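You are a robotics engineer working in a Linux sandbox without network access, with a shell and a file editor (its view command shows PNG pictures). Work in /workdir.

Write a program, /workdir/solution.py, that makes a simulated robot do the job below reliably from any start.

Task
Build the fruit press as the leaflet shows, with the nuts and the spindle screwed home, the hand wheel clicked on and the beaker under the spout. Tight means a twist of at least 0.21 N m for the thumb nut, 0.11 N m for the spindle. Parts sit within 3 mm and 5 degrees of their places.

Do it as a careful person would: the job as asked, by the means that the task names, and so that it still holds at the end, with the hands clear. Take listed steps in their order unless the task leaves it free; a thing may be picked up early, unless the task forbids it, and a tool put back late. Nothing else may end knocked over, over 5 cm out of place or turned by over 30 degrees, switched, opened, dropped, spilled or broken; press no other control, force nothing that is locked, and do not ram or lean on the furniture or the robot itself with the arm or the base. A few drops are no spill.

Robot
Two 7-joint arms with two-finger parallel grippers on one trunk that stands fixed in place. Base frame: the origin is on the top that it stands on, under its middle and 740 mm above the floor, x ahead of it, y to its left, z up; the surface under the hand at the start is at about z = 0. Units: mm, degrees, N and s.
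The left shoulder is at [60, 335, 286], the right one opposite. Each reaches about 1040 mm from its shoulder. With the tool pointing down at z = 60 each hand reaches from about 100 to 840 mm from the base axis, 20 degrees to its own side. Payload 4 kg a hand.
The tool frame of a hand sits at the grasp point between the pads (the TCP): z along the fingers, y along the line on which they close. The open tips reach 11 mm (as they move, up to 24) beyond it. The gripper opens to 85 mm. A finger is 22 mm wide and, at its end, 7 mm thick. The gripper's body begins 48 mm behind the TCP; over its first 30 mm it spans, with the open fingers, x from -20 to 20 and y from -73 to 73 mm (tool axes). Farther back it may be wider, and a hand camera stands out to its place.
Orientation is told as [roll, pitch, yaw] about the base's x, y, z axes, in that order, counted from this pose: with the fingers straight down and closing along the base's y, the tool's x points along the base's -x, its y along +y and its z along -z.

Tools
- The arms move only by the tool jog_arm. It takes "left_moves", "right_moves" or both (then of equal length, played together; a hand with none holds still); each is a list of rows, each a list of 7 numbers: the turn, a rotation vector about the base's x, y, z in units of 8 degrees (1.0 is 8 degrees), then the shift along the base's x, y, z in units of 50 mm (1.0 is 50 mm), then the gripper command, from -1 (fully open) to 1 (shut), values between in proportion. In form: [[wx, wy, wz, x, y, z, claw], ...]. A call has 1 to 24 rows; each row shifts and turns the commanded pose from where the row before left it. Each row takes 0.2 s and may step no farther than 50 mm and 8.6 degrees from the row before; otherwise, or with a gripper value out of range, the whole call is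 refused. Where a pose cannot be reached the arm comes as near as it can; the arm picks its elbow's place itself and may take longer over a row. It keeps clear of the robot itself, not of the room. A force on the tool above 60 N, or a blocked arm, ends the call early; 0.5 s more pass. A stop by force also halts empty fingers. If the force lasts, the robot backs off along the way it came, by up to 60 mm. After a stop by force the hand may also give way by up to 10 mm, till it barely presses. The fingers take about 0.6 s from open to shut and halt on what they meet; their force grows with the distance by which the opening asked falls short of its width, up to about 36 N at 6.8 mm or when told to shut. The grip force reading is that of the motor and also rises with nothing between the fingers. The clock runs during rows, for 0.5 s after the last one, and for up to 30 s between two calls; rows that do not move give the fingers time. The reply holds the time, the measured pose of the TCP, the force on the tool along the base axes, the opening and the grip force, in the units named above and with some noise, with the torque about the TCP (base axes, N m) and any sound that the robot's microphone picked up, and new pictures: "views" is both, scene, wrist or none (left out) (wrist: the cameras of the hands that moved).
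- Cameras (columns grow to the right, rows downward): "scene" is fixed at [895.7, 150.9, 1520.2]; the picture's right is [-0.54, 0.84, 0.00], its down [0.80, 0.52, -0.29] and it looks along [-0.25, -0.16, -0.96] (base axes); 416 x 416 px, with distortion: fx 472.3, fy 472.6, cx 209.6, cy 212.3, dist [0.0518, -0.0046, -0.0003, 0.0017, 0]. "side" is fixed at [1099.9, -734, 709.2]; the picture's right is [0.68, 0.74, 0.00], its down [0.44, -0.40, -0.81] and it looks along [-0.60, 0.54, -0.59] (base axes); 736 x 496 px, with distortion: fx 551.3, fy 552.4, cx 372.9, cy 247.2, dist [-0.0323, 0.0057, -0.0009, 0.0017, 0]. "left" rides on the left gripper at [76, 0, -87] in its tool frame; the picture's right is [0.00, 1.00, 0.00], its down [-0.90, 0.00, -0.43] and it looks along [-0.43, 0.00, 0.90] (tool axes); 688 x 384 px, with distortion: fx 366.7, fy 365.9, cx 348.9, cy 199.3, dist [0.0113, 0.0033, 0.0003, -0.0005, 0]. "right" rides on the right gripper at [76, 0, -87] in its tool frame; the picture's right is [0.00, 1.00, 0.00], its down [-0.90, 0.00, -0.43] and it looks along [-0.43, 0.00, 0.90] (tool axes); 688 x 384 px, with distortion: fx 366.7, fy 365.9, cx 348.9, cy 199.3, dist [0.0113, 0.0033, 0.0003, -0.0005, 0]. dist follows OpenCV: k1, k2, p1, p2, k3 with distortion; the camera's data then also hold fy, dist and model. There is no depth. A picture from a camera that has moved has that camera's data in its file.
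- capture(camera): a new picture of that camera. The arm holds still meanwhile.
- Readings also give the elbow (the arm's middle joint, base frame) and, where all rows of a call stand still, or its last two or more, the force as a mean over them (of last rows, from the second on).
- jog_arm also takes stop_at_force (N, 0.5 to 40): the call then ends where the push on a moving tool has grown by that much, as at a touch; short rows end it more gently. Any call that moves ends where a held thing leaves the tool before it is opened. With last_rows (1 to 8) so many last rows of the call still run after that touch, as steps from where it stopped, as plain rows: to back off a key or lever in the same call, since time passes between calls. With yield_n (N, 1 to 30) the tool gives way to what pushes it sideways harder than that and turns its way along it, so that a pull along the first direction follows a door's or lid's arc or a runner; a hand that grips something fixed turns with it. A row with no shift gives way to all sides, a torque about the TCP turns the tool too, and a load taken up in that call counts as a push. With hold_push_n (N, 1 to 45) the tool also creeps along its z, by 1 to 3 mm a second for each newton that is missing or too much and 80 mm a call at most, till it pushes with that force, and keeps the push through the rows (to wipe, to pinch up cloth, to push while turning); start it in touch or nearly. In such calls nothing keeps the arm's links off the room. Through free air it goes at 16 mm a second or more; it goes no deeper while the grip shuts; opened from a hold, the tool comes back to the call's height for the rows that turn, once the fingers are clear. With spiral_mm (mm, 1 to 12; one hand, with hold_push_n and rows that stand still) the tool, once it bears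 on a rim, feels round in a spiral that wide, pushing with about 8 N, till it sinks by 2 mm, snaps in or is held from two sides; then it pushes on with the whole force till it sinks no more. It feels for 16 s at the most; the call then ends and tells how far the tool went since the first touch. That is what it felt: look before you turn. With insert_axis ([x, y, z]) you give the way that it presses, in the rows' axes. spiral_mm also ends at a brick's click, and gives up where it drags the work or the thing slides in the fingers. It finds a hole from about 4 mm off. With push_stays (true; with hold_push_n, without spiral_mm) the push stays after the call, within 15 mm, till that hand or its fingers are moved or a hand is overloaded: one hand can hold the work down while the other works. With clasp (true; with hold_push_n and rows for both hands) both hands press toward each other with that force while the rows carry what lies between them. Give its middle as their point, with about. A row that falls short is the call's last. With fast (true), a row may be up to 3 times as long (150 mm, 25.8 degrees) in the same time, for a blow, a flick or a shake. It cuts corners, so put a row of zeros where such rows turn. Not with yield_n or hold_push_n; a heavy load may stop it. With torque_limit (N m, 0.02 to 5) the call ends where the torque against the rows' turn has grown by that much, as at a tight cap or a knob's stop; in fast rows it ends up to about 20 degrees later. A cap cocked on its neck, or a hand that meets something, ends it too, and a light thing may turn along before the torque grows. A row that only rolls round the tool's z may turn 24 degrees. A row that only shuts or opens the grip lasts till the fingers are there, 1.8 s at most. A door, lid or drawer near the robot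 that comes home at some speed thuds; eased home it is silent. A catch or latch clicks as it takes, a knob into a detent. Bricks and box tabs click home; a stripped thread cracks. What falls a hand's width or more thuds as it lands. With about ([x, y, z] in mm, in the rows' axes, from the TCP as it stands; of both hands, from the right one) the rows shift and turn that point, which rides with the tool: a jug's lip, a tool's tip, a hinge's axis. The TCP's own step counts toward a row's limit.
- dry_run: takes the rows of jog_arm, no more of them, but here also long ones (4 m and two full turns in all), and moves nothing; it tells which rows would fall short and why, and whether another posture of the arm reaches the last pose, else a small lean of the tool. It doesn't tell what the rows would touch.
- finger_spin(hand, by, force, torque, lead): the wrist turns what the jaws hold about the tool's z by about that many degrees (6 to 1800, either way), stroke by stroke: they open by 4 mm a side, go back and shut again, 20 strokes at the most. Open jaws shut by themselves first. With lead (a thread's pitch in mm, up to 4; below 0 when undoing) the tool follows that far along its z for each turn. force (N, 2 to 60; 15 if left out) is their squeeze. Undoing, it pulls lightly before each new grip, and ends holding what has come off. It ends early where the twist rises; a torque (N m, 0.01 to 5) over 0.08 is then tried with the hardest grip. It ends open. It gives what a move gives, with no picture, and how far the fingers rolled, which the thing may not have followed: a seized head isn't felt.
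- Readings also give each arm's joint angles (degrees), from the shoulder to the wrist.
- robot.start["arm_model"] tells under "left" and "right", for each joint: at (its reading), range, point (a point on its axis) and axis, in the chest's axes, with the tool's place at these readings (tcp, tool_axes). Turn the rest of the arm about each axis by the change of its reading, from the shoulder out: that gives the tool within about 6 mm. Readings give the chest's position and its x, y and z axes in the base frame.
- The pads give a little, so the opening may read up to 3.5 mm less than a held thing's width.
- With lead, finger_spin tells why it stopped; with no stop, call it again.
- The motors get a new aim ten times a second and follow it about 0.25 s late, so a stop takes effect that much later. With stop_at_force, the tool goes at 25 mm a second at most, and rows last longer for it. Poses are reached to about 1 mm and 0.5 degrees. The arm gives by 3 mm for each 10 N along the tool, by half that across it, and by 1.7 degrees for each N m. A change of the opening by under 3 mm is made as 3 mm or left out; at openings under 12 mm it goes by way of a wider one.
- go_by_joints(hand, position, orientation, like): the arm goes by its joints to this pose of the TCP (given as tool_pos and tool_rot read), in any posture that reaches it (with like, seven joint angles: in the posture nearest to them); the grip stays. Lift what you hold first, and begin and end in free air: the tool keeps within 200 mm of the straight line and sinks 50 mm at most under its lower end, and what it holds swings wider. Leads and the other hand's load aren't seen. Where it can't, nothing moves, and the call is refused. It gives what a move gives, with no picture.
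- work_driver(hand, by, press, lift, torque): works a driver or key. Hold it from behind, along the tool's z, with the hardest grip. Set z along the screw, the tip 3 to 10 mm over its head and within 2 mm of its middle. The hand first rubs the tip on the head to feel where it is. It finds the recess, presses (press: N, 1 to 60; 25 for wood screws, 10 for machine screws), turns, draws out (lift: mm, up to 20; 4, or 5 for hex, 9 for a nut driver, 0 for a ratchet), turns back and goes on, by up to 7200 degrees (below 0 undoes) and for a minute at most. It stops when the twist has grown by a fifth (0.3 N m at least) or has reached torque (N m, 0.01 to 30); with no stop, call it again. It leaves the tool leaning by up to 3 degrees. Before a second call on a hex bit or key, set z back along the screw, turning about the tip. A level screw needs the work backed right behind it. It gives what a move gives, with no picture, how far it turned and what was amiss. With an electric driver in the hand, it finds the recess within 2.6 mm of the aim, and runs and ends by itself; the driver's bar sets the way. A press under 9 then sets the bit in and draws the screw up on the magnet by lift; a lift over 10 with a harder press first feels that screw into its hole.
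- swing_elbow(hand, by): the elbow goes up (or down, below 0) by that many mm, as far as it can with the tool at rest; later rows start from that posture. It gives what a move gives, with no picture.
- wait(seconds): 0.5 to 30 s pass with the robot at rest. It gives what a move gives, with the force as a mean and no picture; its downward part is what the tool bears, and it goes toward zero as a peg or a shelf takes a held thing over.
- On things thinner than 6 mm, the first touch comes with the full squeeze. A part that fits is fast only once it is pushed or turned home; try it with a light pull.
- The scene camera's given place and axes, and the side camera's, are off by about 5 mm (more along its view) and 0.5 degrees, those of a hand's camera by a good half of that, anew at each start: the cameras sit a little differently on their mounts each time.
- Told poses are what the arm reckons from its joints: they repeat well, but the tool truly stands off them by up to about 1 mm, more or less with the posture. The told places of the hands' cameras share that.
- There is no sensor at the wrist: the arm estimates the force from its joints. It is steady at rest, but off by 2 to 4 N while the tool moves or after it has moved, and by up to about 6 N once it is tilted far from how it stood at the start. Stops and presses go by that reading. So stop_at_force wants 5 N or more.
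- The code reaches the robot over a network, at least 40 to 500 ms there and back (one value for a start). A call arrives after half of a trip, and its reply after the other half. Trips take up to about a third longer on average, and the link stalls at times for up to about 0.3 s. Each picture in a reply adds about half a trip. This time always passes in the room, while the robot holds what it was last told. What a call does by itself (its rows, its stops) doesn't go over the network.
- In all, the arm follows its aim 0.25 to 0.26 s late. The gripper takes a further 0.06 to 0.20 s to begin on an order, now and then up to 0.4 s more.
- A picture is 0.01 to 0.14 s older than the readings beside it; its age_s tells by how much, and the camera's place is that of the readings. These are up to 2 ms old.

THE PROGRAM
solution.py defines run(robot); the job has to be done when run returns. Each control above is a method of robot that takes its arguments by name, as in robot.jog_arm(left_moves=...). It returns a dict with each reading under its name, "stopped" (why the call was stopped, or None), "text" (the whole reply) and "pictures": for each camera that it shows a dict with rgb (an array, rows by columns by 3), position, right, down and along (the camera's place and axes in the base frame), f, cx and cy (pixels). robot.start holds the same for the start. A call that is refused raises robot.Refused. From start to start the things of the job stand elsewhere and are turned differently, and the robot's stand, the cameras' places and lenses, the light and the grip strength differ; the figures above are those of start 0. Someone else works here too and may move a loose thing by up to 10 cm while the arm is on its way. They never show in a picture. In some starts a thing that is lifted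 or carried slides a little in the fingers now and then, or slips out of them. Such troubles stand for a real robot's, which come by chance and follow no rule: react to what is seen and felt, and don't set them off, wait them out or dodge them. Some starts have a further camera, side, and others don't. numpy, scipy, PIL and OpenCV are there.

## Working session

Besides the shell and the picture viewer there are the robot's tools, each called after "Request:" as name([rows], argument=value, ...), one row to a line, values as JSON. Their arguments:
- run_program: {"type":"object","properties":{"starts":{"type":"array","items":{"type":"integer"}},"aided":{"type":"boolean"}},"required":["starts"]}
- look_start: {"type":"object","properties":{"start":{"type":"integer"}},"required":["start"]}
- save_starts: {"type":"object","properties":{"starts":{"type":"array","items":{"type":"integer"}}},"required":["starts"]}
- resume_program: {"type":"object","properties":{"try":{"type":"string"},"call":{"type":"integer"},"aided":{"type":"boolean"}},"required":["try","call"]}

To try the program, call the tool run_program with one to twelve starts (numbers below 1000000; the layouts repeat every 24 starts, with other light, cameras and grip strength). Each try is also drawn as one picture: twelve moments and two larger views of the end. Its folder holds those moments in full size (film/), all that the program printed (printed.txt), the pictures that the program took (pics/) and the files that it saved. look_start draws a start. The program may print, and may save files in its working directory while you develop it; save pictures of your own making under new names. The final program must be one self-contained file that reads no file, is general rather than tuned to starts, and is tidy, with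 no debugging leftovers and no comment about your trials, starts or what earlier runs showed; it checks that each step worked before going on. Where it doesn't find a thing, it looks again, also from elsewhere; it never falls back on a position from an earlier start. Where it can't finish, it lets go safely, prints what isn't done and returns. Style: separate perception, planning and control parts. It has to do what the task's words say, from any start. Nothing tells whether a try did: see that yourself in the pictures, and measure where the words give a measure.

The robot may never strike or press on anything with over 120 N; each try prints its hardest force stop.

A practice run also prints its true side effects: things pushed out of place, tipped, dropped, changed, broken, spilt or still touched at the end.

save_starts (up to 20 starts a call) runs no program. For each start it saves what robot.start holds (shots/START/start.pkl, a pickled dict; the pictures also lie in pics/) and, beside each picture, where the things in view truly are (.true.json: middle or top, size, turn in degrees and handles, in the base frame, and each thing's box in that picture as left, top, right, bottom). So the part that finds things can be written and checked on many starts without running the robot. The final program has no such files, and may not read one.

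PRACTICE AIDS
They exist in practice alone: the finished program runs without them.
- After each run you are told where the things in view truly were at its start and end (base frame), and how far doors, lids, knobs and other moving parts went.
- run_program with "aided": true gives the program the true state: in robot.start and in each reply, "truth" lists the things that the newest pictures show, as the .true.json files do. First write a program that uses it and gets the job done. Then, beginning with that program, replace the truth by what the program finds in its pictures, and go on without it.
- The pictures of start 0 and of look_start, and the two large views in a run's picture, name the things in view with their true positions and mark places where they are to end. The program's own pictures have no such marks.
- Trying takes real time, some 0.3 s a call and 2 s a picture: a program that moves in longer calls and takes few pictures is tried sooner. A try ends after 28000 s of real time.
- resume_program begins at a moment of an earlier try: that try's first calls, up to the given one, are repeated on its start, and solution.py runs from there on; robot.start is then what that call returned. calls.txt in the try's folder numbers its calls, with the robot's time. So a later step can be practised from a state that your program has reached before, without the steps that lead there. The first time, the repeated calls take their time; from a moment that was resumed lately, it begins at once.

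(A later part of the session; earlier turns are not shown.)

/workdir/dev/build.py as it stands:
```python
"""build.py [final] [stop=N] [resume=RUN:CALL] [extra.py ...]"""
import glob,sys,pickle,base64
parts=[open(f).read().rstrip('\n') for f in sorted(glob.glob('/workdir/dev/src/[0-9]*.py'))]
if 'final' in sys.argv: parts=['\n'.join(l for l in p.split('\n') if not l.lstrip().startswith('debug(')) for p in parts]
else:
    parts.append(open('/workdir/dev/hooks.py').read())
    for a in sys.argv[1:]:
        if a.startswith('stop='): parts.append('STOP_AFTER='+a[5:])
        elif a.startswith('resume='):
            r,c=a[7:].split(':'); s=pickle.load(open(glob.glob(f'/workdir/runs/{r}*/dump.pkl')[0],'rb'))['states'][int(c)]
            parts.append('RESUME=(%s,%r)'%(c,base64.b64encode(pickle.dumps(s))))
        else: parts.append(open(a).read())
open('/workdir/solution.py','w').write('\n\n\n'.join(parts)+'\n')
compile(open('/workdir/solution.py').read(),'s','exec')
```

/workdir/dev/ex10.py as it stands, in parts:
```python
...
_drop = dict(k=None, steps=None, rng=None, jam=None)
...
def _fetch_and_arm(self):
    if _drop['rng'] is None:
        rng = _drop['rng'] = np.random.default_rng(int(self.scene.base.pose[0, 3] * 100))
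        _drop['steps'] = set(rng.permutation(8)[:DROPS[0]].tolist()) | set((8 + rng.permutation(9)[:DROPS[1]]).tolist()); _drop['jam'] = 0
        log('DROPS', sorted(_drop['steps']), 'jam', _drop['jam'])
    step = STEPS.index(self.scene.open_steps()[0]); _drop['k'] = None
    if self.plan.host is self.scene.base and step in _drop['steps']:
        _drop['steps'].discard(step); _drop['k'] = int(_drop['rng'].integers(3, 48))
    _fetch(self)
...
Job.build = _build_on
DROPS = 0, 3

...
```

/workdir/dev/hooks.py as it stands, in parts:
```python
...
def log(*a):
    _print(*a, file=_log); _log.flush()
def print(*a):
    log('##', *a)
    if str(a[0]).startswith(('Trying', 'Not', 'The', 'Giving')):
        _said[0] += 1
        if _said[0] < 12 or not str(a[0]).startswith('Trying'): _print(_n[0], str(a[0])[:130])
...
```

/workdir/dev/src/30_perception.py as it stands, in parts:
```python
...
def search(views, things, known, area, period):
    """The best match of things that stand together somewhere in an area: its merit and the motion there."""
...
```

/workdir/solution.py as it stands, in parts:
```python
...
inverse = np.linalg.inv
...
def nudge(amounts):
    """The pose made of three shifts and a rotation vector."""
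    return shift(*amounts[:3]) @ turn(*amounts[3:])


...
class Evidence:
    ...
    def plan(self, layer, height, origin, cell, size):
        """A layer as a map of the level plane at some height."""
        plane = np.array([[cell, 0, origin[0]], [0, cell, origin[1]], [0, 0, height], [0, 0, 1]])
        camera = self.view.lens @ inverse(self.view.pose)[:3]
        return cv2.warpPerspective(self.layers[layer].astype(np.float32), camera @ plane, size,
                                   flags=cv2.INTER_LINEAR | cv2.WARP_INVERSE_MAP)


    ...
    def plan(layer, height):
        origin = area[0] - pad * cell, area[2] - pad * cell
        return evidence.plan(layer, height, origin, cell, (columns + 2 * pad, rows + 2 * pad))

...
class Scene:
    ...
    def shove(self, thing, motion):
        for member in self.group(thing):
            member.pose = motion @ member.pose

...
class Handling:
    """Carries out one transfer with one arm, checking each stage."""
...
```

Request:
run_program(starts=[145,146,147,148,149,150,151,152,153,154,155,156])

```text
start 145: the program ran to its end; ended at 1584 s after 401 calls; force stops 0; side effects: none; picture: runs/024_start145/film.png
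truly, at the start (base frame, mm): fruit press base middle [552.0, 243.0, 123.0], turned 94.0 degrees; stave middle [741.0, -93.0, 57.0], turned -81.0 degrees; stave middle [733.0, -42.0, 57.0], turned -81.0 degrees; stave middle [724.0, 10.0, 57.0], turned -81.0 degrees; stave middle [716.0, 61.0, 57.0], turned -81.0 degrees; stave middle [686.0, -102.0, 57.0], turned -81.0 degrees; stave middle [678.0, -51.0, 57.0], turned -81.0 degrees; stave middle [669.0, 0.0, 57.0], turned -81.0 degrees; stave middle [661.0, 52.0, 57.0], turned -81.0 degrees; black hoop middle [419.0, 460.0, 8.0], turned 85.0 degrees; brass hoop middle [510.0, 30.0, 8.0], turned 88.0 degrees; plunger middle [508.0, -103.0, 51.0], turned 64.0 degrees; cross beam middle [710.0, 575.0, 10.0], turned 90.0 degrees; juice beaker middle [739.0, 316.0, 24.0], turned 56.0 degrees; thumb nut middle [599.0, 479.0, 12.0], turned 98.0 degrees; thumb nut middle [645.0, 422.0, 12.0], turned 81.0 degrees
truly, at the end (base frame, mm): fruit press base middle [552.0, 243.0, 123.0], turned 94.0 degrees; stave middle [526.0, 190.0, 127.0], turned -176.0 degrees; stave middle [519.0, 292.0, 127.0], turned 4.0 degrees; stave middle [472.0, 237.0, 127.0], turned 94.0 degrees; stave middle [561.0, 207.0, 127.0], turned -131.0 degrees; stave middle [573.0, 244.0, 127.0], turned -86.0 degrees; stave middle [556.0, 279.0, 127.0], turned -42.0 degrees; stave middle [484.0, 274.0, 127.0], turned 48.0 degrees; stave middle [489.0, 203.0, 127.0], turned 139.0 degrees; black hoop middle [523.0, 241.0, 118.0], turned 94.0 degrees; brass hoop middle [522.0, 240.0, 162.0], turned 94.0 degrees; plunger middle [523.0, 241.0, 141.0], turned 97.0 degrees; cross beam middle [523.0, 240.0, 225.0], turned -86.0 degrees; juice beaker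 middle [628.0, 248.0, 36.0], turned -146.0 degrees; thumb nut middle [515.0, 342.0, 247.0], turned 60.0 degrees; thumb nut middle [529.0, 139.0, 247.0], turned 12.0 degrees
330 Trying again, as the left arm was stopped: stopped in row 24 (left hand): the held thing left the tool; the commanded pose is now 
401 The press is built.
built 17 calls 401 real 2477 cpu 298

start 146: the program ran to its end; ended at 1447 s after 361 calls; force stops 0; side effects: none; picture: runs/024_start146/film.png
truly, at the start (base frame, mm): fruit press base middle [521.0, 249.0, 123.0], turned 103.0 degrees; stave middle [731.0, -137.0, 57.0], turned -100.0 degrees; stave middle [740.0, -86.0, 57.0], turned -100.0 degrees; stave middle [749.0, -34.0, 57.0], turned -100.0 degrees; stave middle [758.0, 17.0, 57.0], turned -100.0 degrees; stave middle [676.0, -127.0, 57.0], turned -100.0 degrees; stave middle [685.0, -76.0, 57.0], turned -100.0 degrees; stave middle [693.0, -25.0, 57.0], turned -100.0 degrees; stave middle [702.0, 26.0, 57.0], turned -100.0 degrees; black hoop middle [476.0, 478.0, 8.0], turned 89.0 degrees; brass hoop middle [525.0, 14.0, 8.0], turned 90.0 degrees; plunger middle [538.0, -151.0, 51.0], turned 106.0 degrees; cross beam middle [732.0, 587.0, 10.0], turned 94.0 degrees; juice beaker middle [707.0, 245.0, 24.0], turned 61.0 degrees; thumb nut middle [699.0, 408.0, 12.0], turned 110.0 degrees; thumb nut middle [670.0, 512.0, 12.0], turned 80.0 degrees
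truly, at the end (base frame, mm): fruit press base middle [521.0, 249.0, 123.0], turned 103.0 degrees; stave middle [504.0, 193.0, 127.0], turned -168.0 degrees; stave middle [482.0, 292.0, 127.0], turned 13.0 degrees; stave middle [542.0, 254.0, 127.0], turned -78.0 degrees; stave middle [450.0, 270.0, 127.0], turned 57.0 degrees; stave middle [443.0, 231.0, 127.0], turned 103.0 degrees; stave middle [465.0, 199.0, 127.0], turned 148.0 degrees; stave middle [520.0, 285.0, 127.0], turned -33.0 degrees; stave middle [536.0, 215.0, 127.0], turned -122.0 degrees; black hoop middle [493.0, 243.0, 118.0], turned 103.0 degrees; brass hoop middle [493.0, 242.0, 162.0], turned 103.0 degrees; plunger middle [494.0, 243.0, 141.0], turned 133.0 degrees; cross beam middle [493.0, 242.0, 225.0], turned -78.0 degrees; juice beaker middle [596.0, 265.0, 36.0], turned 163.0 degrees; thumb nut middle [515.0, 143.0, 247.0], turned 63.0 degrees; thumb nut middle [470.0, 342.0, 247.0], turned 31.0 degrees
361 The press is built.
built 17 calls 361 real 2192 cpu 207

start 147: the program ran to its end; ended at 1446 s after 366 calls; force stops 0; side effects: none; picture: runs/024_start147/film.png
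truly, at the start (base frame, mm): fruit press base middle [586.0, 243.0, 123.0], turned 91.0 degrees; stave middle [726.0, -103.0, 57.0], turned -95.0 degrees; stave middle [730.0, -52.0, 57.0], turned -95.0 degrees; stave middle [735.0, 0.0, 57.0], turned -95.0 degrees; stave middle [739.0, 52.0, 57.0], turned -95.0 degrees; stave middle [670.0, -98.0, 57.0], turned -95.0 degrees; stave middle [674.0, -47.0, 57.0], turned -95.0 degrees; stave middle [679.0, 5.0, 57.0], turned -95.0 degrees; stave middle [683.0, 57.0, 57.0], turned -95.0 degrees; black hoop middle [495.0, 447.0, 8.0], turned 90.0 degrees; brass hoop middle [481.0, 41.0, 8.0], turned 90.0 degrees; plunger middle [429.0, -110.0, 51.0], turned 103.0 degrees; cross beam middle [748.0, 542.0, 10.0], turned 87.0 degrees; juice beaker middle [737.0, 355.0, 24.0], turned 88.0 degrees; thumb nut middle [674.0, 433.0, 12.0], turned 106.0 degrees; thumb nut middle [629.0, 485.0, 12.0], turned 93.0 degrees
truly, at the end (base frame, mm): fruit press base middle [586.0, 243.0, 123.0], turned 91.0 degrees; stave middle [558.0, 191.0, 127.0], turned -179.0 degrees; stave middle [556.0, 293.0, 127.0], turned 1.0 degrees; stave middle [608.0, 243.0, 127.0], turned -89.0 degrees; stave middle [521.0, 205.0, 127.0], turned 136.0 degrees; stave middle [506.0, 241.0, 127.0], turned 91.0 degrees; stave middle [592.0, 279.0, 127.0], turned -44.0 degrees; stave middle [594.0, 207.0, 127.0], turned -134.0 degrees; stave middle [520.0, 277.0, 127.0], turned 46.0 degrees; black hoop middle [557.0, 242.0, 118.0], turned 91.0 degrees; brass hoop middle [557.0, 242.0, 162.0], turned 91.0 degrees; plunger middle [558.0, 242.0, 141.0], turned 134.0 degrees; cross beam middle [557.0, 241.0, 225.0], turned 91.0 degrees; juice beaker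 middle [663.0, 243.0, 36.0], turned 30.0 degrees; thumb nut middle [559.0, 140.0, 247.0], turned 36.0 degrees; thumb nut middle [555.0, 344.0, 247.0], turned 47.0 degrees
274 Trying again, as the nut is not where it should be.
366 The press is built.
built 17 calls 366 real 2286 cpu 211

start 148: the program ran to its end; ended at 1564 s after 357 calls; force stops 0; side effects: none; picture: runs/024_start148/film.png
truly, at the start (base frame, mm): fruit press base middle [566.0, 271.0, 123.0], turned 89.0 degrees; stave middle [735.0, -123.0, 57.0], turned -83.0 degrees; stave middle [729.0, -71.0, 57.0], turned -83.0 degrees; stave middle [722.0, -20.0, 57.0], turned -83.0 degrees; stave middle [715.0, 32.0, 57.0], turned -83.0 degrees; stave middle [680.0, -130.0, 57.0], turned -83.0 degrees; stave middle [673.0, -78.0, 57.0], turned -83.0 degrees; stave middle [666.0, -27.0, 57.0], turned -83.0 degrees; stave middle [660.0, 25.0, 57.0], turned -83.0 degrees; black hoop middle [509.0, 490.0, 8.0], turned 91.0 degrees; brass hoop middle [471.0, 9.0, 8.0], turned 90.0 degrees; plunger middle [446.0, -135.0, 51.0], turned 64.0 degrees; cross beam middle [724.0, 580.0, 10.0], turned 91.0 degrees; juice beaker middle [742.0, 321.0, 24.0], turned 64.0 degrees; thumb nut middle [736.0, 422.0, 12.0], turned 112.0 degrees; thumb nut middle [647.0, 466.0, 12.0], turned 76.0 degrees
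truly, at the end (base frame, mm): fruit press base middle [566.0, 271.0, 123.0], turned 89.0 degrees; stave middle [536.0, 221.0, 127.0], turned 179.0 degrees; stave middle [538.0, 323.0, 127.0], turned -1.0 degrees; stave middle [486.0, 273.0, 127.0], turned 89.0 degrees; stave middle [572.0, 235.0, 127.0], turned -136.0 degrees; stave middle [587.0, 270.0, 127.0], turned -91.0 degrees; stave middle [573.0, 307.0, 127.0], turned -46.0 degrees; stave middle [501.0, 309.0, 127.0], turned 44.0 degrees; stave middle [500.0, 236.0, 127.0], turned 134.0 degrees; black hoop middle [537.0, 272.0, 118.0], turned 89.0 degrees; brass hoop middle [537.0, 272.0, 162.0], turned 89.0 degrees; plunger middle [538.0, 272.0, 141.0], turned 108.0 degrees; cross beam middle [537.0, 272.0, 225.0], turned -91.0 degrees; juice beaker middle [642.0, 268.0, 36.0], turned -27.0 degrees; thumb nut middle [534.0, 170.0, 247.0], turned 71.0 degrees; thumb nut middle [539.0, 374.0, 247.0], turned 34.0 degrees
162 Trying again, as the black hoop is not where it should be.
357 The press is built.
built 17 calls 357 real 2397 cpu 238

start 149: the program ran to its end; ended at 1700 s after 431 calls; force stops 0; side effects: none; picture: runs/024_start149/film.png
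truly, at the start (base frame, mm): fruit press base middle [507.0, 258.0, 123.0], turned 90.0 degrees; stave middle [723.0, -30.0, 57.0], turned -97.0 degrees; stave middle [730.0, 22.0, 57.0], turned -97.0 degrees; stave middle [737.0, 73.0, 57.0], turned -97.0 degrees; stave middle [743.0, 125.0, 57.0], turned -97.0 degrees; stave middle [668.0, -22.0, 57.0], turned -97.0 degrees; stave middle [674.0, 29.0, 57.0], turned -97.0 degrees; stave middle [681.0, 81.0, 57.0], turned -97.0 degrees; stave middle [688.0, 132.0, 57.0], turned -97.0 degrees; black hoop middle [503.0, 471.0, 8.0], turned 85.0 degrees; brass hoop middle [503.0, 37.0, 8.0], turned 80.0 degrees; plunger middle [502.0, -119.0, 51.0], turned 61.0 degrees; cross beam middle [726.0, 595.0, 10.0], turned 81.0 degrees; juice beaker middle [747.0, 279.0, 24.0], turned 96.0 degrees; thumb nut middle [653.0, 331.0, 12.0], turned 72.0 degrees; thumb nut middle [657.0, 429.0, 12.0], turned 128.0 degrees
truly, at the end (base frame, mm): fruit press base middle [507.0, 258.0, 123.0], turned 90.0 degrees; stave middle [478.0, 208.0, 127.0], turned 180.0 degrees; stave middle [478.0, 310.0, 127.0], turned 0.0 degrees; stave middle [529.0, 258.0, 127.0], turned -90.0 degrees; stave middle [427.0, 259.0, 127.0], turned 90.0 degrees; stave middle [514.0, 295.0, 127.0], turned -45.0 degrees; stave middle [514.0, 223.0, 127.0], turned -136.0 degrees; stave middle [442.0, 294.0, 127.0], turned 45.0 degrees; stave middle [442.0, 222.0, 127.0], turned 135.0 degrees; black hoop middle [478.0, 259.0, 118.0], turned 90.0 degrees; brass hoop middle [478.0, 259.0, 162.0], turned 90.0 degrees; plunger middle [478.0, 259.0, 141.0], turned 91.0 degrees; cross beam middle [478.0, 259.0, 225.0], turned -90.0 degrees; juice beaker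 middle [585.0, 258.0, 36.0], turned -159.0 degrees; thumb nut middle [478.0, 360.0, 247.0], turned 48.0 degrees; thumb nut middle [477.0, 156.0, 247.0], turned 63.0 degrees
193 Trying again, as the left arm was stopped: stopped in row 4 (left hand): the held thing left the tool; the commanded pose is now t
344 Trying again, as the left arm was stopped: stopped in row 13 (left hand): the held thing left the tool; the commanded pose is now 
431 The press is built.
built 17 calls 431 real 2613 cpu 331

start 150: the program ran to its end; ended at 1636 s after 376 calls; force stops 0; side effects: none; picture: runs/024_start150/film.png
truly, at the start (base frame, mm): fruit press base middle [561.0, 263.0, 123.0], turned 88.0 degrees; stave middle [703.0, -108.0, 57.0], turned -95.0 degrees; stave middle [708.0, -56.0, 57.0], turned -95.0 degrees; stave middle [713.0, -4.0, 57.0], turned -95.0 degrees; stave middle [718.0, 48.0, 57.0], turned -95.0 degrees; stave middle [647.0, -102.0, 57.0], turned -95.0 degrees; stave middle [652.0, -51.0, 57.0], turned -95.0 degrees; stave middle [657.0, 1.0, 57.0], turned -95.0 degrees; stave middle [662.0, 53.0, 57.0], turned -95.0 degrees; black hoop middle [471.0, 509.0, 8.0], turned 84.0 degrees; brass hoop middle [440.0, 37.0, 8.0], turned 102.0 degrees; plunger middle [561.0, -113.0, 51.0], turned 73.0 degrees; cross beam middle [717.0, 603.0, 10.0], turned 85.0 degrees; juice beaker middle [746.0, 222.0, 24.0], turned 71.0 degrees; thumb nut middle [721.0, 449.0, 12.0], turned 66.0 degrees; thumb nut middle [592.0, 497.0, 12.0], turned 99.0 degrees
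truly, at the end (base frame, mm): fruit press base middle [561.0, 263.0, 123.0], turned 88.0 degrees; stave middle [530.0, 213.0, 127.0], turned 179.0 degrees; stave middle [533.0, 314.0, 127.0], turned -1.0 degrees; stave middle [582.0, 262.0, 127.0], turned -92.0 degrees; stave middle [568.0, 299.0, 127.0], turned -47.0 degrees; stave middle [480.0, 265.0, 127.0], turned 88.0 degrees; stave middle [566.0, 227.0, 127.0], turned -137.0 degrees; stave middle [496.0, 301.0, 127.0], turned 43.0 degrees; stave middle [494.0, 228.0, 127.0], turned 133.0 degrees; black hoop middle [531.0, 264.0, 118.0], turned 89.0 degrees; brass hoop middle [532.0, 263.0, 162.0], turned 89.0 degrees; plunger middle [532.0, 263.0, 141.0], turned 117.0 degrees; cross beam middle [532.0, 264.0, 225.0], turned -91.0 degrees; juice beaker middle [637.0, 261.0, 36.0], turned -21.0 degrees; thumb nut middle [529.0, 162.0, 247.0], turned 11.0 degrees; thumb nut middle [534.0, 366.0, 247.0], turned 57.0 degrees
185 Trying again, as the left arm was stopped: stopped in row 9 (left hand): the held thing left the tool; the commanded pose is now t
239 Trying again, as the left arm was stopped: stopped in row 7 (left hand): the held thing left the tool; the commanded pose is now t
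376 The press is built.
built 17 calls 376 real 2413 cpu 235

start 151: the program ran to its end; ended at 1465 s after 333 calls; force stops 0; side effects: none; picture: runs/024_start151/film.png
truly, at the start (base frame, mm): fruit press base middle [507.0, 251.0, 123.0], turned 83.0 degrees; stave middle [745.0, -75.0, 57.0], turned -86.0 degrees; stave middle [741.0, -24.0, 57.0], turned -86.0 degrees; stave middle [737.0, 28.0, 57.0], turned -86.0 degrees; stave middle [733.0, 80.0, 57.0], turned -86.0 degrees; stave middle [689.0, -80.0, 57.0], turned -86.0 degrees; stave middle [685.0, -28.0, 57.0], turned -86.0 degrees; stave middle [681.0, 24.0, 57.0], turned -86.0 degrees; stave middle [677.0, 76.0, 57.0], turned -86.0 degrees; black hoop middle [442.0, 468.0, 8.0], turned 88.0 degrees; brass hoop middle [473.0, 27.0, 8.0], turned 90.0 degrees; plunger middle [493.0, -140.0, 51.0], turned 86.0 degrees; cross beam middle [732.0, 547.0, 10.0], turned 98.0 degrees; juice beaker middle [734.0, 342.0, 24.0], turned 102.0 degrees; thumb nut middle [664.0, 322.0, 12.0], turned 97.0 degrees; thumb nut middle [667.0, 507.0, 12.0], turned 93.0 degrees
truly, at the end (base frame, mm): fruit press base middle [507.0, 251.0, 123.0], turned 83.0 degrees; stave middle [471.0, 205.0, 127.0], turned 172.0 degrees; stave middle [485.0, 306.0, 127.0], turned -8.0 degrees; stave middle [427.0, 262.0, 127.0], turned 83.0 degrees; stave middle [508.0, 215.0, 127.0], turned -142.0 degrees; stave middle [528.0, 248.0, 127.0], turned -98.0 degrees; stave middle [518.0, 286.0, 127.0], turned -52.0 degrees; stave middle [446.0, 296.0, 127.0], turned 37.0 degrees; stave middle [437.0, 225.0, 127.0], turned 127.0 degrees; black hoop middle [478.0, 256.0, 118.0], turned 82.0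 degrees; brass hoop middle [477.0, 256.0, 162.0], turned 82.0 degrees; plunger middle [478.0, 255.0, 141.0], turned 124.0 degrees; cross beam middle [477.0, 256.0, 225.0], turned -98.0 degrees; juice beaker middle [582.0, 241.0, 36.0], turned 5.0 degrees; thumb nut middle [491.0, 356.0, 247.0], turned 79.0 degrees; thumb nut middle [464.0, 154.0, 247.0], turned 30.0 degrees
333 The press is built.
built 17 calls 333 real 2183 cpu 178

start 152: the program ran to its end; ended at 1527 s after 366 calls; force stops 0; side effects: none; picture: runs/024_start152/film.png
truly, at the start (base frame, mm): fruit press base middle [563.0, 274.0, 123.0], turned 91.0 degrees; stave middle [757.0, -94.0, 57.0], turned -79.0 degrees; stave middle [748.0, -43.0, 57.0], turned -79.0 degrees; stave middle [738.0, 8.0, 57.0], turned -79.0 degrees; stave middle [728.0, 59.0, 57.0], turned -79.0 degrees; stave middle [702.0, -105.0, 57.0], turned -79.0 degrees; stave middle [693.0, -54.0, 57.0], turned -79.0 degrees; stave middle [683.0, -3.0, 57.0], turned -79.0 degrees; stave middle [673.0, 48.0, 57.0], turned -79.0 degrees; black hoop middle [493.0, 492.0, 8.0], turned 94.0 degrees; brass hoop middle [497.0, 24.0, 8.0], turned 97.0 degrees; plunger middle [515.0, -138.0, 51.0], turned 112.0 degrees; cross beam middle [737.0, 528.0, 10.0], turned 98.0 degrees; juice beaker middle [732.0, 290.0, 24.0], turned 95.0 degrees; thumb nut middle [611.0, 438.0, 12.0], turned 92.0 degrees; thumb nut middle [638.0, 494.0, 12.0], turned 76.0 degrees
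truly, at the end (base frame, mm): fruit press base middle [563.0, 274.0, 123.0], turned 91.0 degrees; stave middle [535.0, 223.0, 127.0], turned -179.0 degrees; stave middle [533.0, 324.0, 127.0], turned 1.0 degrees; stave middle [483.0, 273.0, 127.0], turned 91.0 degrees; stave middle [571.0, 238.0, 127.0], turned -134.0 degrees; stave middle [585.0, 274.0, 127.0], turned -89.0 degrees; stave middle [569.0, 310.0, 127.0], turned -44.0 degrees; stave middle [497.0, 308.0, 127.0], turned 46.0 degrees; stave middle [498.0, 237.0, 127.0], turned 136.0 degrees; black hoop middle [534.0, 274.0, 118.0], turned 91.0 degrees; brass hoop middle [534.0, 273.0, 162.0], turned 91.0 degrees; plunger middle [535.0, 273.0, 141.0], turned 138.0 degrees; cross beam middle [534.0, 273.0, 225.0], turned -89.0 degrees; juice beaker middle [640.0, 275.0, 36.0], turned -175.0 degrees; thumb nut middle [532.0, 375.0, 247.0], turned 50.0 degrees; thumb nut middle [536.0, 171.0, 247.0], turned 21.0 degrees
237 Trying again, as the left arm was stopped: stopped in row 6 (left hand): the held thing left the tool; the commanded pose is now t
254 Trying again, as the nut is not where it should be.
366 The press is built.
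built 17 calls 366 real 2305 cpu 233

start 153: the program ran to its end; ended at 1581 s after 379 calls; force stops 0; side effects: none; picture: runs/024_start153/film.png
truly, at the start (base frame, mm): fruit press base middle [560.0, 255.0, 123.0], turned 100.0 degrees; stave middle [739.0, -123.0, 57.0], turned -90.0 degrees; stave middle [739.0, -71.0, 57.0], turned -90.0 degrees; stave middle [739.0, -19.0, 57.0], turned -90.0 degrees; stave middle [740.0, 33.0, 57.0], turned -90.0 degrees; stave middle [683.0, -122.0, 57.0], turned -90.0 degrees; stave middle [683.0, -70.0, 57.0], turned -90.0 degrees; stave middle [683.0, -18.0, 57.0], turned -90.0 degrees; stave middle [684.0, 34.0, 57.0], turned -90.0 degrees; black hoop middle [483.0, 489.0, 8.0], turned 96.0 degrees; brass hoop middle [508.0, 11.0, 8.0], turned 94.0 degrees; plunger middle [595.0, -133.0, 51.0], turned 107.0 degrees; cross beam middle [723.0, 576.0, 10.0], turned 91.0 degrees; juice beaker middle [734.0, 355.0, 24.0], turned 100.0 degrees; thumb nut middle [658.0, 440.0, 12.0], turned 98.0 degrees; thumb nut middle [665.0, 512.0, 12.0], turned 65.0 degrees
truly, at the end (base frame, mm): fruit press base middle [560.0, 255.0, 123.0], turned 100.0 degrees; stave middle [540.0, 200.0, 127.0], turned -171.0 degrees; stave middle [523.0, 300.0, 127.0], turned 10.0 degrees; stave middle [481.0, 242.0, 127.0], turned 99.0 degrees; stave middle [502.0, 208.0, 127.0], turned 145.0 degrees; stave middle [582.0, 259.0, 127.0], turned -80.0 degrees; stave middle [561.0, 292.0, 127.0], turned -35.0 degrees; stave middle [573.0, 220.0, 127.0], turned -125.0 degrees; stave middle [490.0, 279.0, 127.0], turned 54.0 degrees; black hoop middle [531.0, 249.0, 118.0], turned 100.0 degrees; brass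 hoop middle [532.0, 249.0, 162.0], turned 100.0 degrees; plunger middle [532.0, 249.0, 141.0], turned 147.0 degrees; cross beam middle [532.0, 249.0, 225.0], turned -80.0 degrees; juice beaker middle [636.0, 267.0, 36.0], turned -108.0 degrees; thumb nut middle [514.0, 351.0, 247.0], turned 53.0 degrees; thumb nut middle [548.0, 150.0, 247.0], turned 5.0 degrees
341 Trying again, as the beaker is not where it should be.
379 The press is built.
built 17 calls 379 real 2415 cpu 269

start 154: the program ran to its end; ended at 1371 s after 334 calls; force stops 0; side effects: none; picture: runs/024_start154/film.png
truly, at the start (base frame, mm): fruit press base middle [534.0, 249.0, 123.0], turned 79.0 degrees; stave middle [742.0, -88.0, 57.0], turned -81.0 degrees; stave middle [734.0, -37.0, 57.0], turned -81.0 degrees; stave middle [725.0, 15.0, 57.0], turned -81.0 degrees; stave middle [717.0, 66.0, 57.0], turned -81.0 degrees; stave middle [687.0, -97.0, 57.0], turned -81.0 degrees; stave middle [678.0, -46.0, 57.0], turned -81.0 degrees; stave middle [670.0, 6.0, 57.0], turned -81.0 degrees; stave middle [662.0, 57.0, 57.0], turned -81.0 degrees; black hoop middle [455.0, 505.0, 8.0], turned 109.0 degrees; brass hoop middle [511.0, 33.0, 8.0], turned 91.0 degrees; plunger middle [488.0, -103.0, 51.0], turned 83.0 degrees; cross beam middle [732.0, 587.0, 10.0], turned 85.0 degrees; juice beaker middle [708.0, 246.0, 24.0], turned 90.0 degrees; thumb nut middle [722.0, 427.0, 12.0], turned 79.0 degrees; thumb nut middle [648.0, 458.0, 12.0], turned 63.0 degrees
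truly, at the end (base frame, mm): fruit press base middle [534.0, 249.0, 123.0], turned 79.0 degrees; stave middle [496.0, 204.0, 127.0], turned 169.0 degrees; stave middle [514.0, 305.0, 127.0], turned -11.0 degrees; stave middle [455.0, 263.0, 127.0], turned 79.0 degrees; stave middle [534.0, 213.0, 127.0], turned -145.0 degrees; stave middle [555.0, 245.0, 127.0], turned -101.0 degrees; stave middle [547.0, 283.0, 127.0], turned -56.0 degrees; stave middle [477.0, 296.0, 127.0], turned 34.0 degrees; stave middle [463.0, 226.0, 127.0], turned 125.0 degrees; black hoop middle [505.0, 254.0, 118.0], turned 79.0 degrees; brass hoop middle [505.0, 255.0, 162.0], turned 80.0 degrees; plunger middle [505.0, 254.0, 141.0], turned 117.0 degrees; cross beam middle [505.0, 254.0, 225.0], turned 79.0 degrees; juice beaker middle [608.0, 235.0, 36.0], turned 169.0 degrees; thumb nut middle [486.0, 154.0, 247.0], turned 8.0 degrees; thumb nut middle [524.0, 355.0, 247.0], turned 23.0 degrees
334 The press is built.
built 17 calls 334 real 2178 cpu 183

start 155: the program ran to its end; ended at 1539 s after 367 calls; force stops 0; side effects: none; picture: runs/024_start155/film.png
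truly, at the start (base frame, mm): fruit press base middle [547.0, 244.0, 123.0], turned 92.0 degrees; stave middle [746.0, -117.0, 57.0], turned -77.0 degrees; stave middle [735.0, -66.0, 57.0], turned -77.0 degrees; stave middle [723.0, -15.0, 57.0], turned -77.0 degrees; stave middle [711.0, 35.0, 57.0], turned -77.0 degrees; stave middle [692.0, -129.0, 57.0], turned -77.0 degrees; stave middle [680.0, -79.0, 57.0], turned -77.0 degrees; stave middle [668.0, -28.0, 57.0], turned -77.0 degrees; stave middle [657.0, 23.0, 57.0], turned -77.0 degrees; black hoop middle [411.0, 451.0, 8.0], turned 86.0 degrees; brass hoop middle [495.0, 31.0, 8.0], turned 85.0 degrees; plunger middle [550.0, -132.0, 51.0], turned 98.0 degrees; cross beam middle [731.0, 544.0, 10.0], turned 89.0 degrees; juice beaker middle [728.0, 229.0, 24.0], turned 83.0 degrees; thumb nut middle [670.0, 414.0, 12.0], turned 83.0 degrees; thumb nut middle [596.0, 438.0, 12.0], turned 113.0 degrees
truly, at the end (base frame, mm): fruit press base middle [547.0, 244.0, 123.0], turned 92.0 degrees; stave middle [520.0, 192.0, 127.0], turned -178.0 degrees; stave middle [516.0, 294.0, 127.0], turned 2.0 degrees; stave middle [467.0, 241.0, 127.0], turned 92.0 degrees; stave middle [555.0, 207.0, 127.0], turned -133.0 degrees; stave middle [569.0, 244.0, 127.0], turned -88.0 degrees; stave middle [552.0, 280.0, 127.0], turned -44.0 degrees; stave middle [480.0, 277.0, 127.0], turned 47.0 degrees; stave middle [483.0, 206.0, 127.0], turned 137.0 degrees; black hoop middle [518.0, 242.0, 118.0], turned 92.0 degrees; brass hoop middle [518.0, 243.0, 162.0], turned 92.0 degrees; plunger middle [519.0, 242.0, 141.0], turned 130.0 degrees; cross beam middle [518.0, 242.0, 225.0], turned -88.0 degrees; juice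 beaker middle [623.0, 246.0, 36.0], turned -170.0 degrees; thumb nut middle [521.0, 141.0, 247.0], turned 29.0 degrees; thumb nut middle [514.0, 345.0, 247.0], turned 74.0 degrees
236 Trying again, as the nut is not where it should be.
367 The press is built.
built 17 calls 367 real 2309 cpu 221

start 156: the program ran to its end; ended at 1465 s after 335 calls; force stops 0; side effects: none; picture: runs/024_start156/film.png
truly, at the start (base frame, mm): fruit press base middle [545.0, 257.0, 123.0], turned 91.0 degrees; stave middle [707.0, -128.0, 57.0], turned -96.0 degrees; stave middle [713.0, -77.0, 57.0], turned -96.0 degrees; stave middle [718.0, -25.0, 57.0], turned -96.0 degrees; stave middle [723.0, 27.0, 57.0], turned -96.0 degrees; stave middle [652.0, -123.0, 57.0], turned -96.0 degrees; stave middle [657.0, -71.0, 57.0], turned -96.0 degrees; stave middle [662.0, -19.0, 57.0], turned -96.0 degrees; stave middle [667.0, 32.0, 57.0], turned -96.0 degrees; black hoop middle [486.0, 477.0, 8.0], turned 95.0 degrees; brass hoop middle [499.0, 33.0, 8.0], turned 80.0 degrees; plunger middle [558.0, -159.0, 51.0], turned 58.0 degrees; cross beam middle [733.0, 557.0, 10.0], turned 91.0 degrees; juice beaker middle [737.0, 279.0, 24.0], turned 115.0 degrees; thumb nut middle [634.0, 411.0, 12.0], turned 95.0 degrees; thumb nut middle [608.0, 518.0, 12.0], turned 81.0 degrees
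truly, at the end (base frame, mm): fruit press base middle [545.0, 257.0, 123.0], turned 91.0 degrees; stave middle [517.0, 206.0, 127.0], turned -179.0 degrees; stave middle [515.0, 308.0, 127.0], turned 2.0 degrees; stave middle [566.0, 257.0, 127.0], turned -89.0 degrees; stave middle [551.0, 293.0, 127.0], turned -44.0 degrees; stave middle [465.0, 255.0, 127.0], turned 91.0 degrees; stave middle [552.0, 221.0, 127.0], turned -134.0 degrees; stave middle [478.0, 292.0, 127.0], turned 46.0 degrees; stave middle [480.0, 220.0, 127.0], turned 136.0 degrees; black hoop middle [515.0, 257.0, 118.0], turned 92.0 degrees; brass hoop middle [516.0, 256.0, 162.0], turned 91.0 degrees; plunger middle [516.0, 256.0, 141.0], turned 89.0 degrees; cross beam middle [516.0, 256.0, 225.0], turned -89.0 degrees; juice beaker middle [620.0, 259.0, 36.0], turned 26.0 degrees; thumb nut middle [518.0, 155.0, 247.0], turned 23.0 degrees; thumb nut middle [513.0, 359.0, 247.0], turned 38.0 degrees
335 The press is built.
built 17 calls 335 real 2251 cpu 184
```

```bash
cd /workdir/runs; for d in 024*; do echo "$d: $(grep -c 'fin0' $d/log.txt) spins; $(grep 'fin0' $d/log.txt | grep "'by': 40" | grep -o "twist[^;|]*" | cut -c1-60 | tr '\n' '|') snap:$(grep -c -i 'snap' $d/log.txt)"; done; grep "fin0" 024_start145/log.txt | cut -c1-420; ls 024_start145/film | head -20
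```

```text
024_start145: 15 spins; twist at the wrist rose to the torque asked for fingers roll| snap:1
024_start146: 13 spins; twist at the wrist rose to the torque asked for fingers roll| snap:1
024_start147: 14 spins; twist at the wrist rose to the torque asked for fingers roll| snap:1
024_start148: 13 spins; twist at the wrist rose to the torque asked for fingers roll| snap:1
024_start149: 15 spins; twist at the wrist rose to the torque asked for fingers roll| snap:1
024_start150: 14 spins; twist at the wrist rose to the torque asked for fingers roll| snap:1
024_start151: 14 spins; twist at the wrist rose to the torque asked for fingers roll| snap:1
024_start152: 13 spins; twist at the wrist rose to the torque asked for fingers roll| snap:1
024_start153: 14 spins; twist at the wrist rose to the torque asked for fingers roll| snap:1
024_start154: 14 spins; twist at the wrist rose to the torque asked for fingers roll| snap:1
024_start155: 14 spins; twist at the wrist rose to the torque asked for fingers roll| snap:1
024_start156: 13 spins; twist at the wrist rose to the torque asked for fingers roll| snap:1
247 t646 l fin0 {'by': 480, 'lead': np.float64(1.25), 'torque': 0.3} p[529.2, 138.4, 269.2] r[0.6, -0.4, 34.1] F[-0.1, -1.0, -2.2] w44.4  fingers rolled: 480.0 | strokes: 4 J 0 34 -40 74 22 80 106
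249 t706 l fin0 {'by': 1800, 'lead': np.float64(1.25), 'torque': 0.3} p[529.0, 138.4, 267.4] r[0.8, 0.0, -35.7] F[0.3, -1.6, -0.6] w44.4  fingers rolled: 790.0 | strokes: 5 J -5 38 -53 75 31 82 170
250 t779 l fin0 {'by': 1800, 'lead': np.float64(1.25), 'torque': 0.3} p[528.8, 138.6, 265.0] r[0.6, 0.3, -35.4] F[1.0, 0.0, -1.7] w44.4  fingers rolled: 900.0 | strokes: 6 J -5 38 -51 75 30 81 170
251 t801 l fin0 {'by': 1800, 'lead': np.float64(1.25), 'torque': 0.3} p[529.0, 138.6, 265.1] r[-0.3, 0.1, 118.7] F[-0.9, -1.5, -2.8] w44.0 the twist at the wrist rose to the torque asked for fingers rolled: 21.0 | strokes: 2 J 13 30 -15 76 8 75 33
252 t808 l fin0 {'by': 40, 'lead': np.float64(1.25), 'torque': 0.7} p[529.0, 139.0, 265.1] r[-0.2, 0.0, 78.9] F[0.2, -0.8, -1.0] w43.3  fingers rolled: 40.0 | strokes: 1 J 8 31 -24 76 12 76 69
269 t879 l fin0 {'by': 480, 'lead': np.float64(1.25), 'torque': 0.3} p[515.1, 342.7, 270.3] r[-0.7, 0.2, 63.8] F[-0.2, -0.5, -0.7] w44.0  fingers rolled: 480.0 | strokes: 4 J -28 26 -39 86 16 73 103
271 t942 l fin0 {'by': 1800, 'lead': np.float64(1.25), 'torque': 0.3} p[515.1, 342.1, 266.1] r[-0.8, 0.0, -26.3] F[-0.2, -0.5, -0.8] w44.0  fingers rolled: 810.0 | strokes: 6 J -41 40 -71 85 37 82 176
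272 t1001 l fin0 {'by': 1800, 'lead': np.float64(1.25), 'torque': 0.3} p[514.5, 342.3, 264.8] r[0.2, 0.0, -26.2] F[1.2, -0.8, -1.8] w44.0  fingers rolled: 720.0 | strokes: 5 J -41 39 -70 86 37 81 175
273 t1027 l fin0 {'by': 1800, 'lead': np.float64(1.25), 'torque': 0.3} p[515.4, 342.0, 264.2] r[0.3, -0.3, 45.3] F[1.6, -0.7, -0.6] w43.3 the twist at the wrist rose to the torque asked for fingers rolled: 143.0 | strokes: 3 J -31 29 -47 86 22 75 117
274 t1035 l fin0 {'by': 40, 'lead': np.float64(1.25), 'torque': 0.7} p[515.6, 341.8, 264.0] r[0.3, 0.0, 5.1] F[-1.8, -0.5, -1.1] w44.0  fingers rolled: 40.0 | strokes: 1 J -34 31 -52 86 25 76 154
294 t1117 l fin0 {'by': 480, 'lead': np.float64(1.5), 'torque': 0.3} p[522.5, 240.2, 273.2] r[-0.8, -0.5, 48.9] F[-0.5, -2.9, -1.2] w42.2  fingers rolled: 480.0 | strokes: 4 J -16 29 -43 82 20 75 103
296 t1179 l fin0 {'by': 1800, 'lead': np.float64(1.5), 'torque': 0.3} p[522.5, 240.3, 265.2] r[-0.1, -0.5, -41.0] F[-0.3, -1.3, -0.7] w42.2  fingers rolled: 810.0 | strokes: 6 J -28 43 -74 82 41 84 176
297 t1239 l fin0 {'by': 1800, 'lead': np.float64(1.5), 'torque': 0.3} p[522.9, 239.6, 262.3] r[0.1, -0.1, -41.2] F[1.0, -1.0, -0.8] w42.2  fingers rolled: 720.0 | strokes: 5 J -27 43 -74 82 41 85 175
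298 t1265 l fin0 {'by': 1800, 'lead': np.float64(1.5), 'torque': 0.3} p[522.8, 239.5, 262.0] r[0.0, 0.2, 35.8] F[0.4, -0.4, 0.5] w42.2 the twist at the wrist rose to the torque asked for fingers rolled: 143.0 | strokes: 3 J -19 33 -50 83 25 76 112
299 t1277 l fin0 {'by': 40, 'lead': np.float64(1.5), 'torque': 0.4} p[523.2, 239.8, 262.0] r[0.0, 0.2, 20.8] F[-0.3, -1.5, 0.5] w41.4 the twist at the wrist rose to the torque asked for fingers rolled: 2.0 | strokes: 2 J -20 34 -54 82 27 77 125
00_0s.png
01_52s.png
02_107s.png
03_164s.png
04_232s.png
05_325s.png
06_404s.png
07_560s.png
08_879s.png
09_1179s.png
10_1341s.png
11_1584s.png
```

View /workdir/runs/024_start145/film.png

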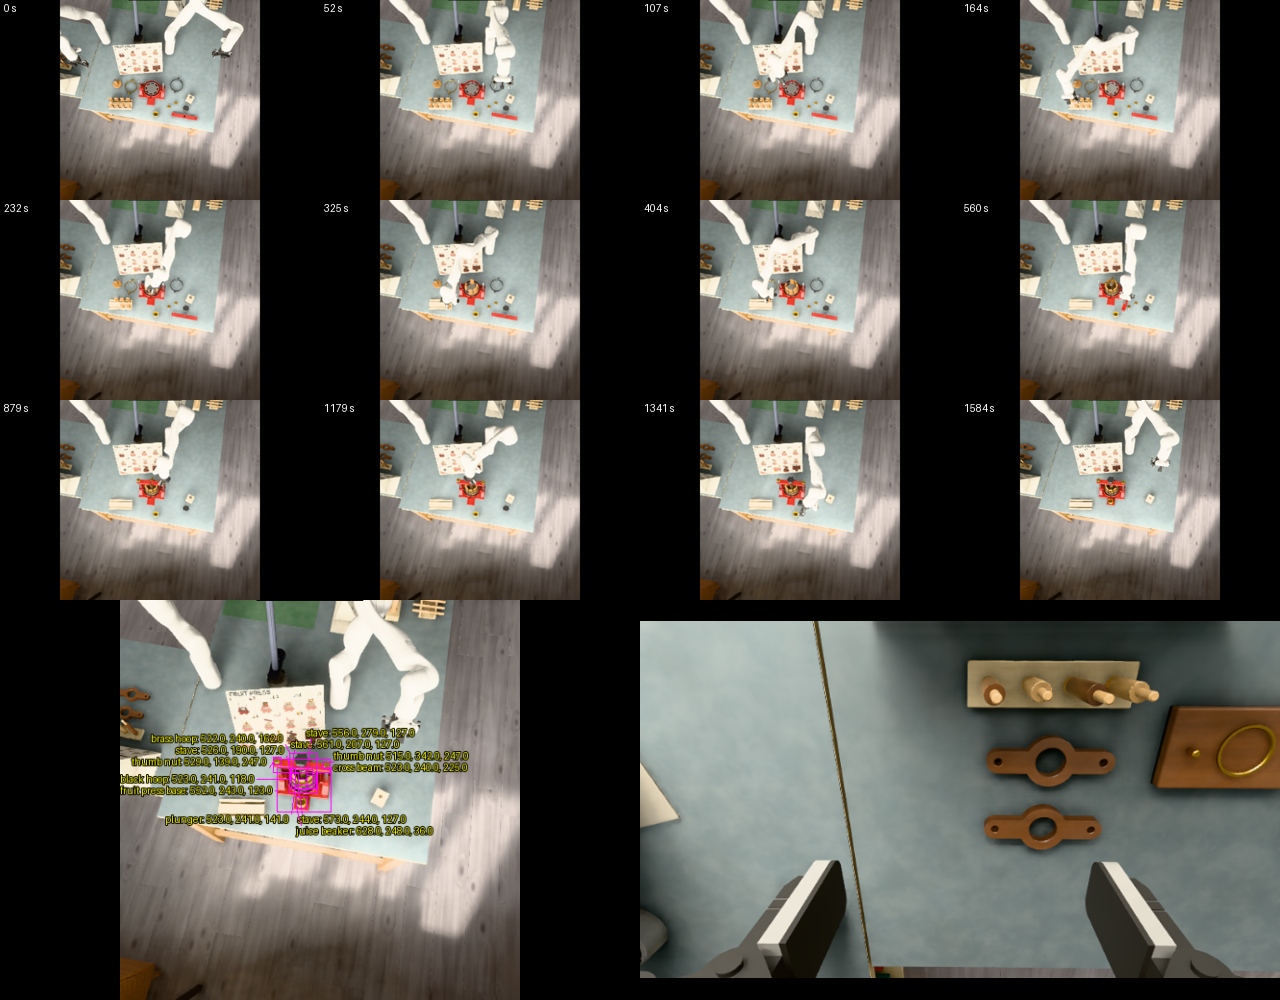

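```bash
cd /workdir/runs; for d in 024*; do echo "$d rose0.3:$(grep 'fin0' $d/log.txt | grep "'torque': 0.3" | grep -c 'rose to the torque') crack:$(grep -ci crack $d/log.txt) $(grep '## seated \(spindle\|wheel\)' $d/log.txt | sed 's/## seated //; s/  */ /g' | tr '\n' ' ')"; done; python3 - <<'E'
import glob,re
for d in sorted(glob.glob('016*')+glob.glob('018*')+glob.glob('020*')+glob.glob('021*')+glob.glob('024*')):
    try: L=open(d+'/log.txt').read().split('\n')
    except: continue
    for n,l in enumerate(L):
        if l.startswith('## Trying') and 'left the tool' in l:
            g=max(i for i in range(n) if L[i].startswith('## grip'))
            t0=[re.match(r'\d+ t(\d+)',x) for x in L[:g]]; t0=int([m for m in t0 if m][-1][1])
            m=re.match(r'\d+ t(\d+) . (\S+) .*p\[([^]]*)\]',L[n-1])
            h=next((x for x in L[n:] if x.startswith('## hunt')),'')
            calls=sum(bool(re.match(r'\d+ t',x)) for x in L[g:n])
            if m: print(d,L[g][8:].rsplit(' ',1)[0],'after',int(m[1])-t0,'s call',calls,m[2],re.search(r'STOP\d+',L[n-1])[0],'at',m[3],'|',h[8:])
E
```

```text
024_start145 rose0.3:3 crack:0 spindle True [-0. -0.4 -0.2] [-0. 0.7 -0. ] wheel True [ 0.2 -0.2 -1. ] [-0.1 -0.7 -0.6] 
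024_start146 rose0.3:3 crack:0 spindle True [-0.2 -0.3 -0.8] [-0. 0.1 0. ] wheel True [-0. -0.6 -0.2] [ 0.3 -0.9 -0.3] 
024_start147 rose0.3:3 crack:0 spindle True [-0. -0.7 0.8] [ 0. 0.8 -0. ] wheel True [-0. -0.5 -0.5] [ 0.1 -0.5 -0.3] 
024_start148 rose0.3:3 crack:0 spindle True [-0.2 0.1 0. ] [-0.1 0.6 -0. ] wheel True [-0.1 -0.1 -0.6] [-0.3 -0.2 -0.9] 
024_start149 rose0.3:3 crack:0 spindle True [-0.4 -0.2 -0.3] [0.3 0.3 0. ] wheel True [ 0.3 0.4 -0.5] [ 0.2 -0.4 0.4] wheel True [-0.3 -0.4 -0.5] [ 0.1 -0.7 0.1] 
024_start150 rose0.3:3 crack:0 spindle True [-0.6 0.6 -0. ] [ 0.1 0.9 -0. ] wheel True [-0.1 0.2 -0.3] [ 0.1 -0.4 -1. ] 
024_start151 rose0.3:3 crack:0 spindle True [-0.4 0.5 0.3] [0.1 0.7 0. ] wheel True [0.4 0.2 0.2] [-0.2 -0.3 -1.8] 
024_start152 rose0.3:3 crack:0 spindle True [-0.6 -0.6 1.1] [ 0. 1.2 -0. ] wheel True [ 0.2 -0.3 -0.4] [ 0.1 -0.3 -0.5] 
024_start153 rose0.3:3 crack:0 spindle True [-0.3 -0.4 -0.1] [ 0. 0.8 -0. ] wheel True [ 0.2 -0.4 -0. ] [-0. -0.6 -2.1] 
024_start154 rose0.3:3 crack:0 spindle True [-0.3 -0.1 0.2] [0.2 1. 0. ] wheel True [ 0.2 0.3 -0.1] [ 0.5 -0.5 0.2] 
024_start155 rose0.3:3 crack:0 spindle True [ 0.2 -0.3 -0.7] [-0.1 0. 0. ] wheel True [ 0.6 -0.3 -0.1] [-0.1 -0.8 -0.2] 
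024_start156 rose0.3:3 crack:0 spindle True [-0.1 -0.4 0.2] [ 0.1 0.7 -0. ] wheel True [ 0.3 -0.6 0.3] [-0.1 -0.3 -0.6] 
016_start75 beam after 6 s call 2 jog24 STOP9 at 742.4, 531.6, 141.3 | beam 74 [720. 545.   7.] 1
016_start75 nut after 4 s call 2 jog24 STOP1 at 629.7, 485.3, 59.3 | nut 55 [636. 474.  11.] 63
016_start78 nut after 1 s call 1 jog6 STOP6 at 720.7, 450.2, 59.0 | nut 72 [720. 450.  12.] 2
016_start78 nut after 9 s call 2 jog24 STOP24 at 569.6, 444.6, 308.7 | nut 52 [643. 432.  11.] 178
016_start78 nut after 6 s call 2 jog24 STOP12 at 654.9, 446.3, 66.6 | nut 66 [669. 441.  12.] 180
016_start78 nut after 6 s call 2 jog24 STOP11 at 673.0, 422.1, 105.5 | nut 69 [704. 451.  12.] 180
018_start84 beam after 6 s call 2 jog24 STOP13 at 693.4, 502.6, 115.2 | beam 230 [714. 523.  10.] 0
018_start89 nut after 6 s call 2 jog24 STOP14 at 554.0, 478.9, 153.9 | nut 72 [554. 477.  12.] 1
018_start91 beam after 6 s call 2 jog24 STOP7 at 721.8, 671.7, 157.5 | beam 380 [708. 678.  10.] 180
020_start102 brass hoop after 4 s call 2 jog24 STOP6 at 367.0, 22.5, 172.6 | brass hoop 278 [439.  33.   8.] 0
021_start115 black hoop after 4 s call 2 jog24 STOP5 at 415.0, 480.8, 137.6 | black hoop 147 [483. 484.   8.] 0
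021_start117 plunger after 8 s call 2 jog24 STOP21 at 443.8, 40.4, 268.6 | plunger 141 [442.  41.  52.] 0
021_start118 plunger after 5 s call 2 jog24 STOP5 at 474.7, -138.6, 149.8 | plunger 161 [ 469. -146.   52.] 0
021_start119 brass hoop after 4 s call 2 jog24 STOP5 at 449.7, 29.7, 136.6 | brass hoop 243 [516.  24.   7.] 180
021_start119 plunger after 6 s call 2 jog24 STOP11 at 531.1, -96.7, 149.3 | plunger 149 [ 536. -140.   51.] 0
024_start145 beaker after 9 s call 2 jog24 STOP24 at 673.0, 261.5, 158.0 | beaker 78 [719. 261.  21.] 85
024_start149 brass hoop after 4 s call 2 jog24 STOP4 at 430.7, 47.3, 112.2 | brass hoop 301 [497.  37.   8.] 0
024_start149 wheel after 6 s call 2 jog24 STOP13 at 538.8, 471.3, 94.7 | wheel 65 [624. 493.  16.] 177
024_start150 brass hoop after 6 s call 2 jog24 STOP9 at 366.0, 22.0, 243.8 | brass hoop 418 [439.  39.   8.] 0
024_start150 beam after 6 s call 2 jog24 STOP7 at 716.3, 600.0, 145.4 | beam 448 [706. 606.  10.] 0
024_start152 nut after 2 s call 1 jog6 STOP6 at 638.6, 495.3, 59.0 | nut 47 [635. 501.  12.] 0
```

```bash
cd /workdir/dev; cp -r src src_v8; python3 build.py final; cp /workdir/solution.py final_b.py; sed -e 's/DROPS = 0, 3/DROPS = 0, 4/; s/integers(3, 48)/integers(3, 26)/; s/5600/4700/' ex10.py > ex11.py; cat >> ex11.py <<'E'

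_sight = Handling.sight
def _sight_askew(self, doubt):
    _sight(self, doubt)
    if self.part.name == 'beam' and self.plan.host is self.scene.base and 'askew' not in _drop:
        rng = _drop['rng']; _drop['askew'] = rng.random() < 0.6
        if _drop['askew']:
            base = self.scene.base; error = [*rng.normal(0, 0.7, 2), 0, 0, 0, rng.choice([-1, 1]) * rng.uniform(0.6, 1.2)]
            log('ASKEW', np.array(error)); self.scene.shove(base, base.pose @ nudge(error) @ inverse(base.pose))
Handling.sight = _sight_askew
E
python3 build.py ex11.py; grep -n "DROPS =\|integers\|4700" /workdir/solution.py
```

```text
2713:        _drop['steps'].discard(step); _drop['k'] = int(_drop['rng'].integers(3, 26))
2736:DROPS = 0, 4
2740:    if _time.time() - _t0 > 4700: log('CAPPED'); raise SystemExit
```

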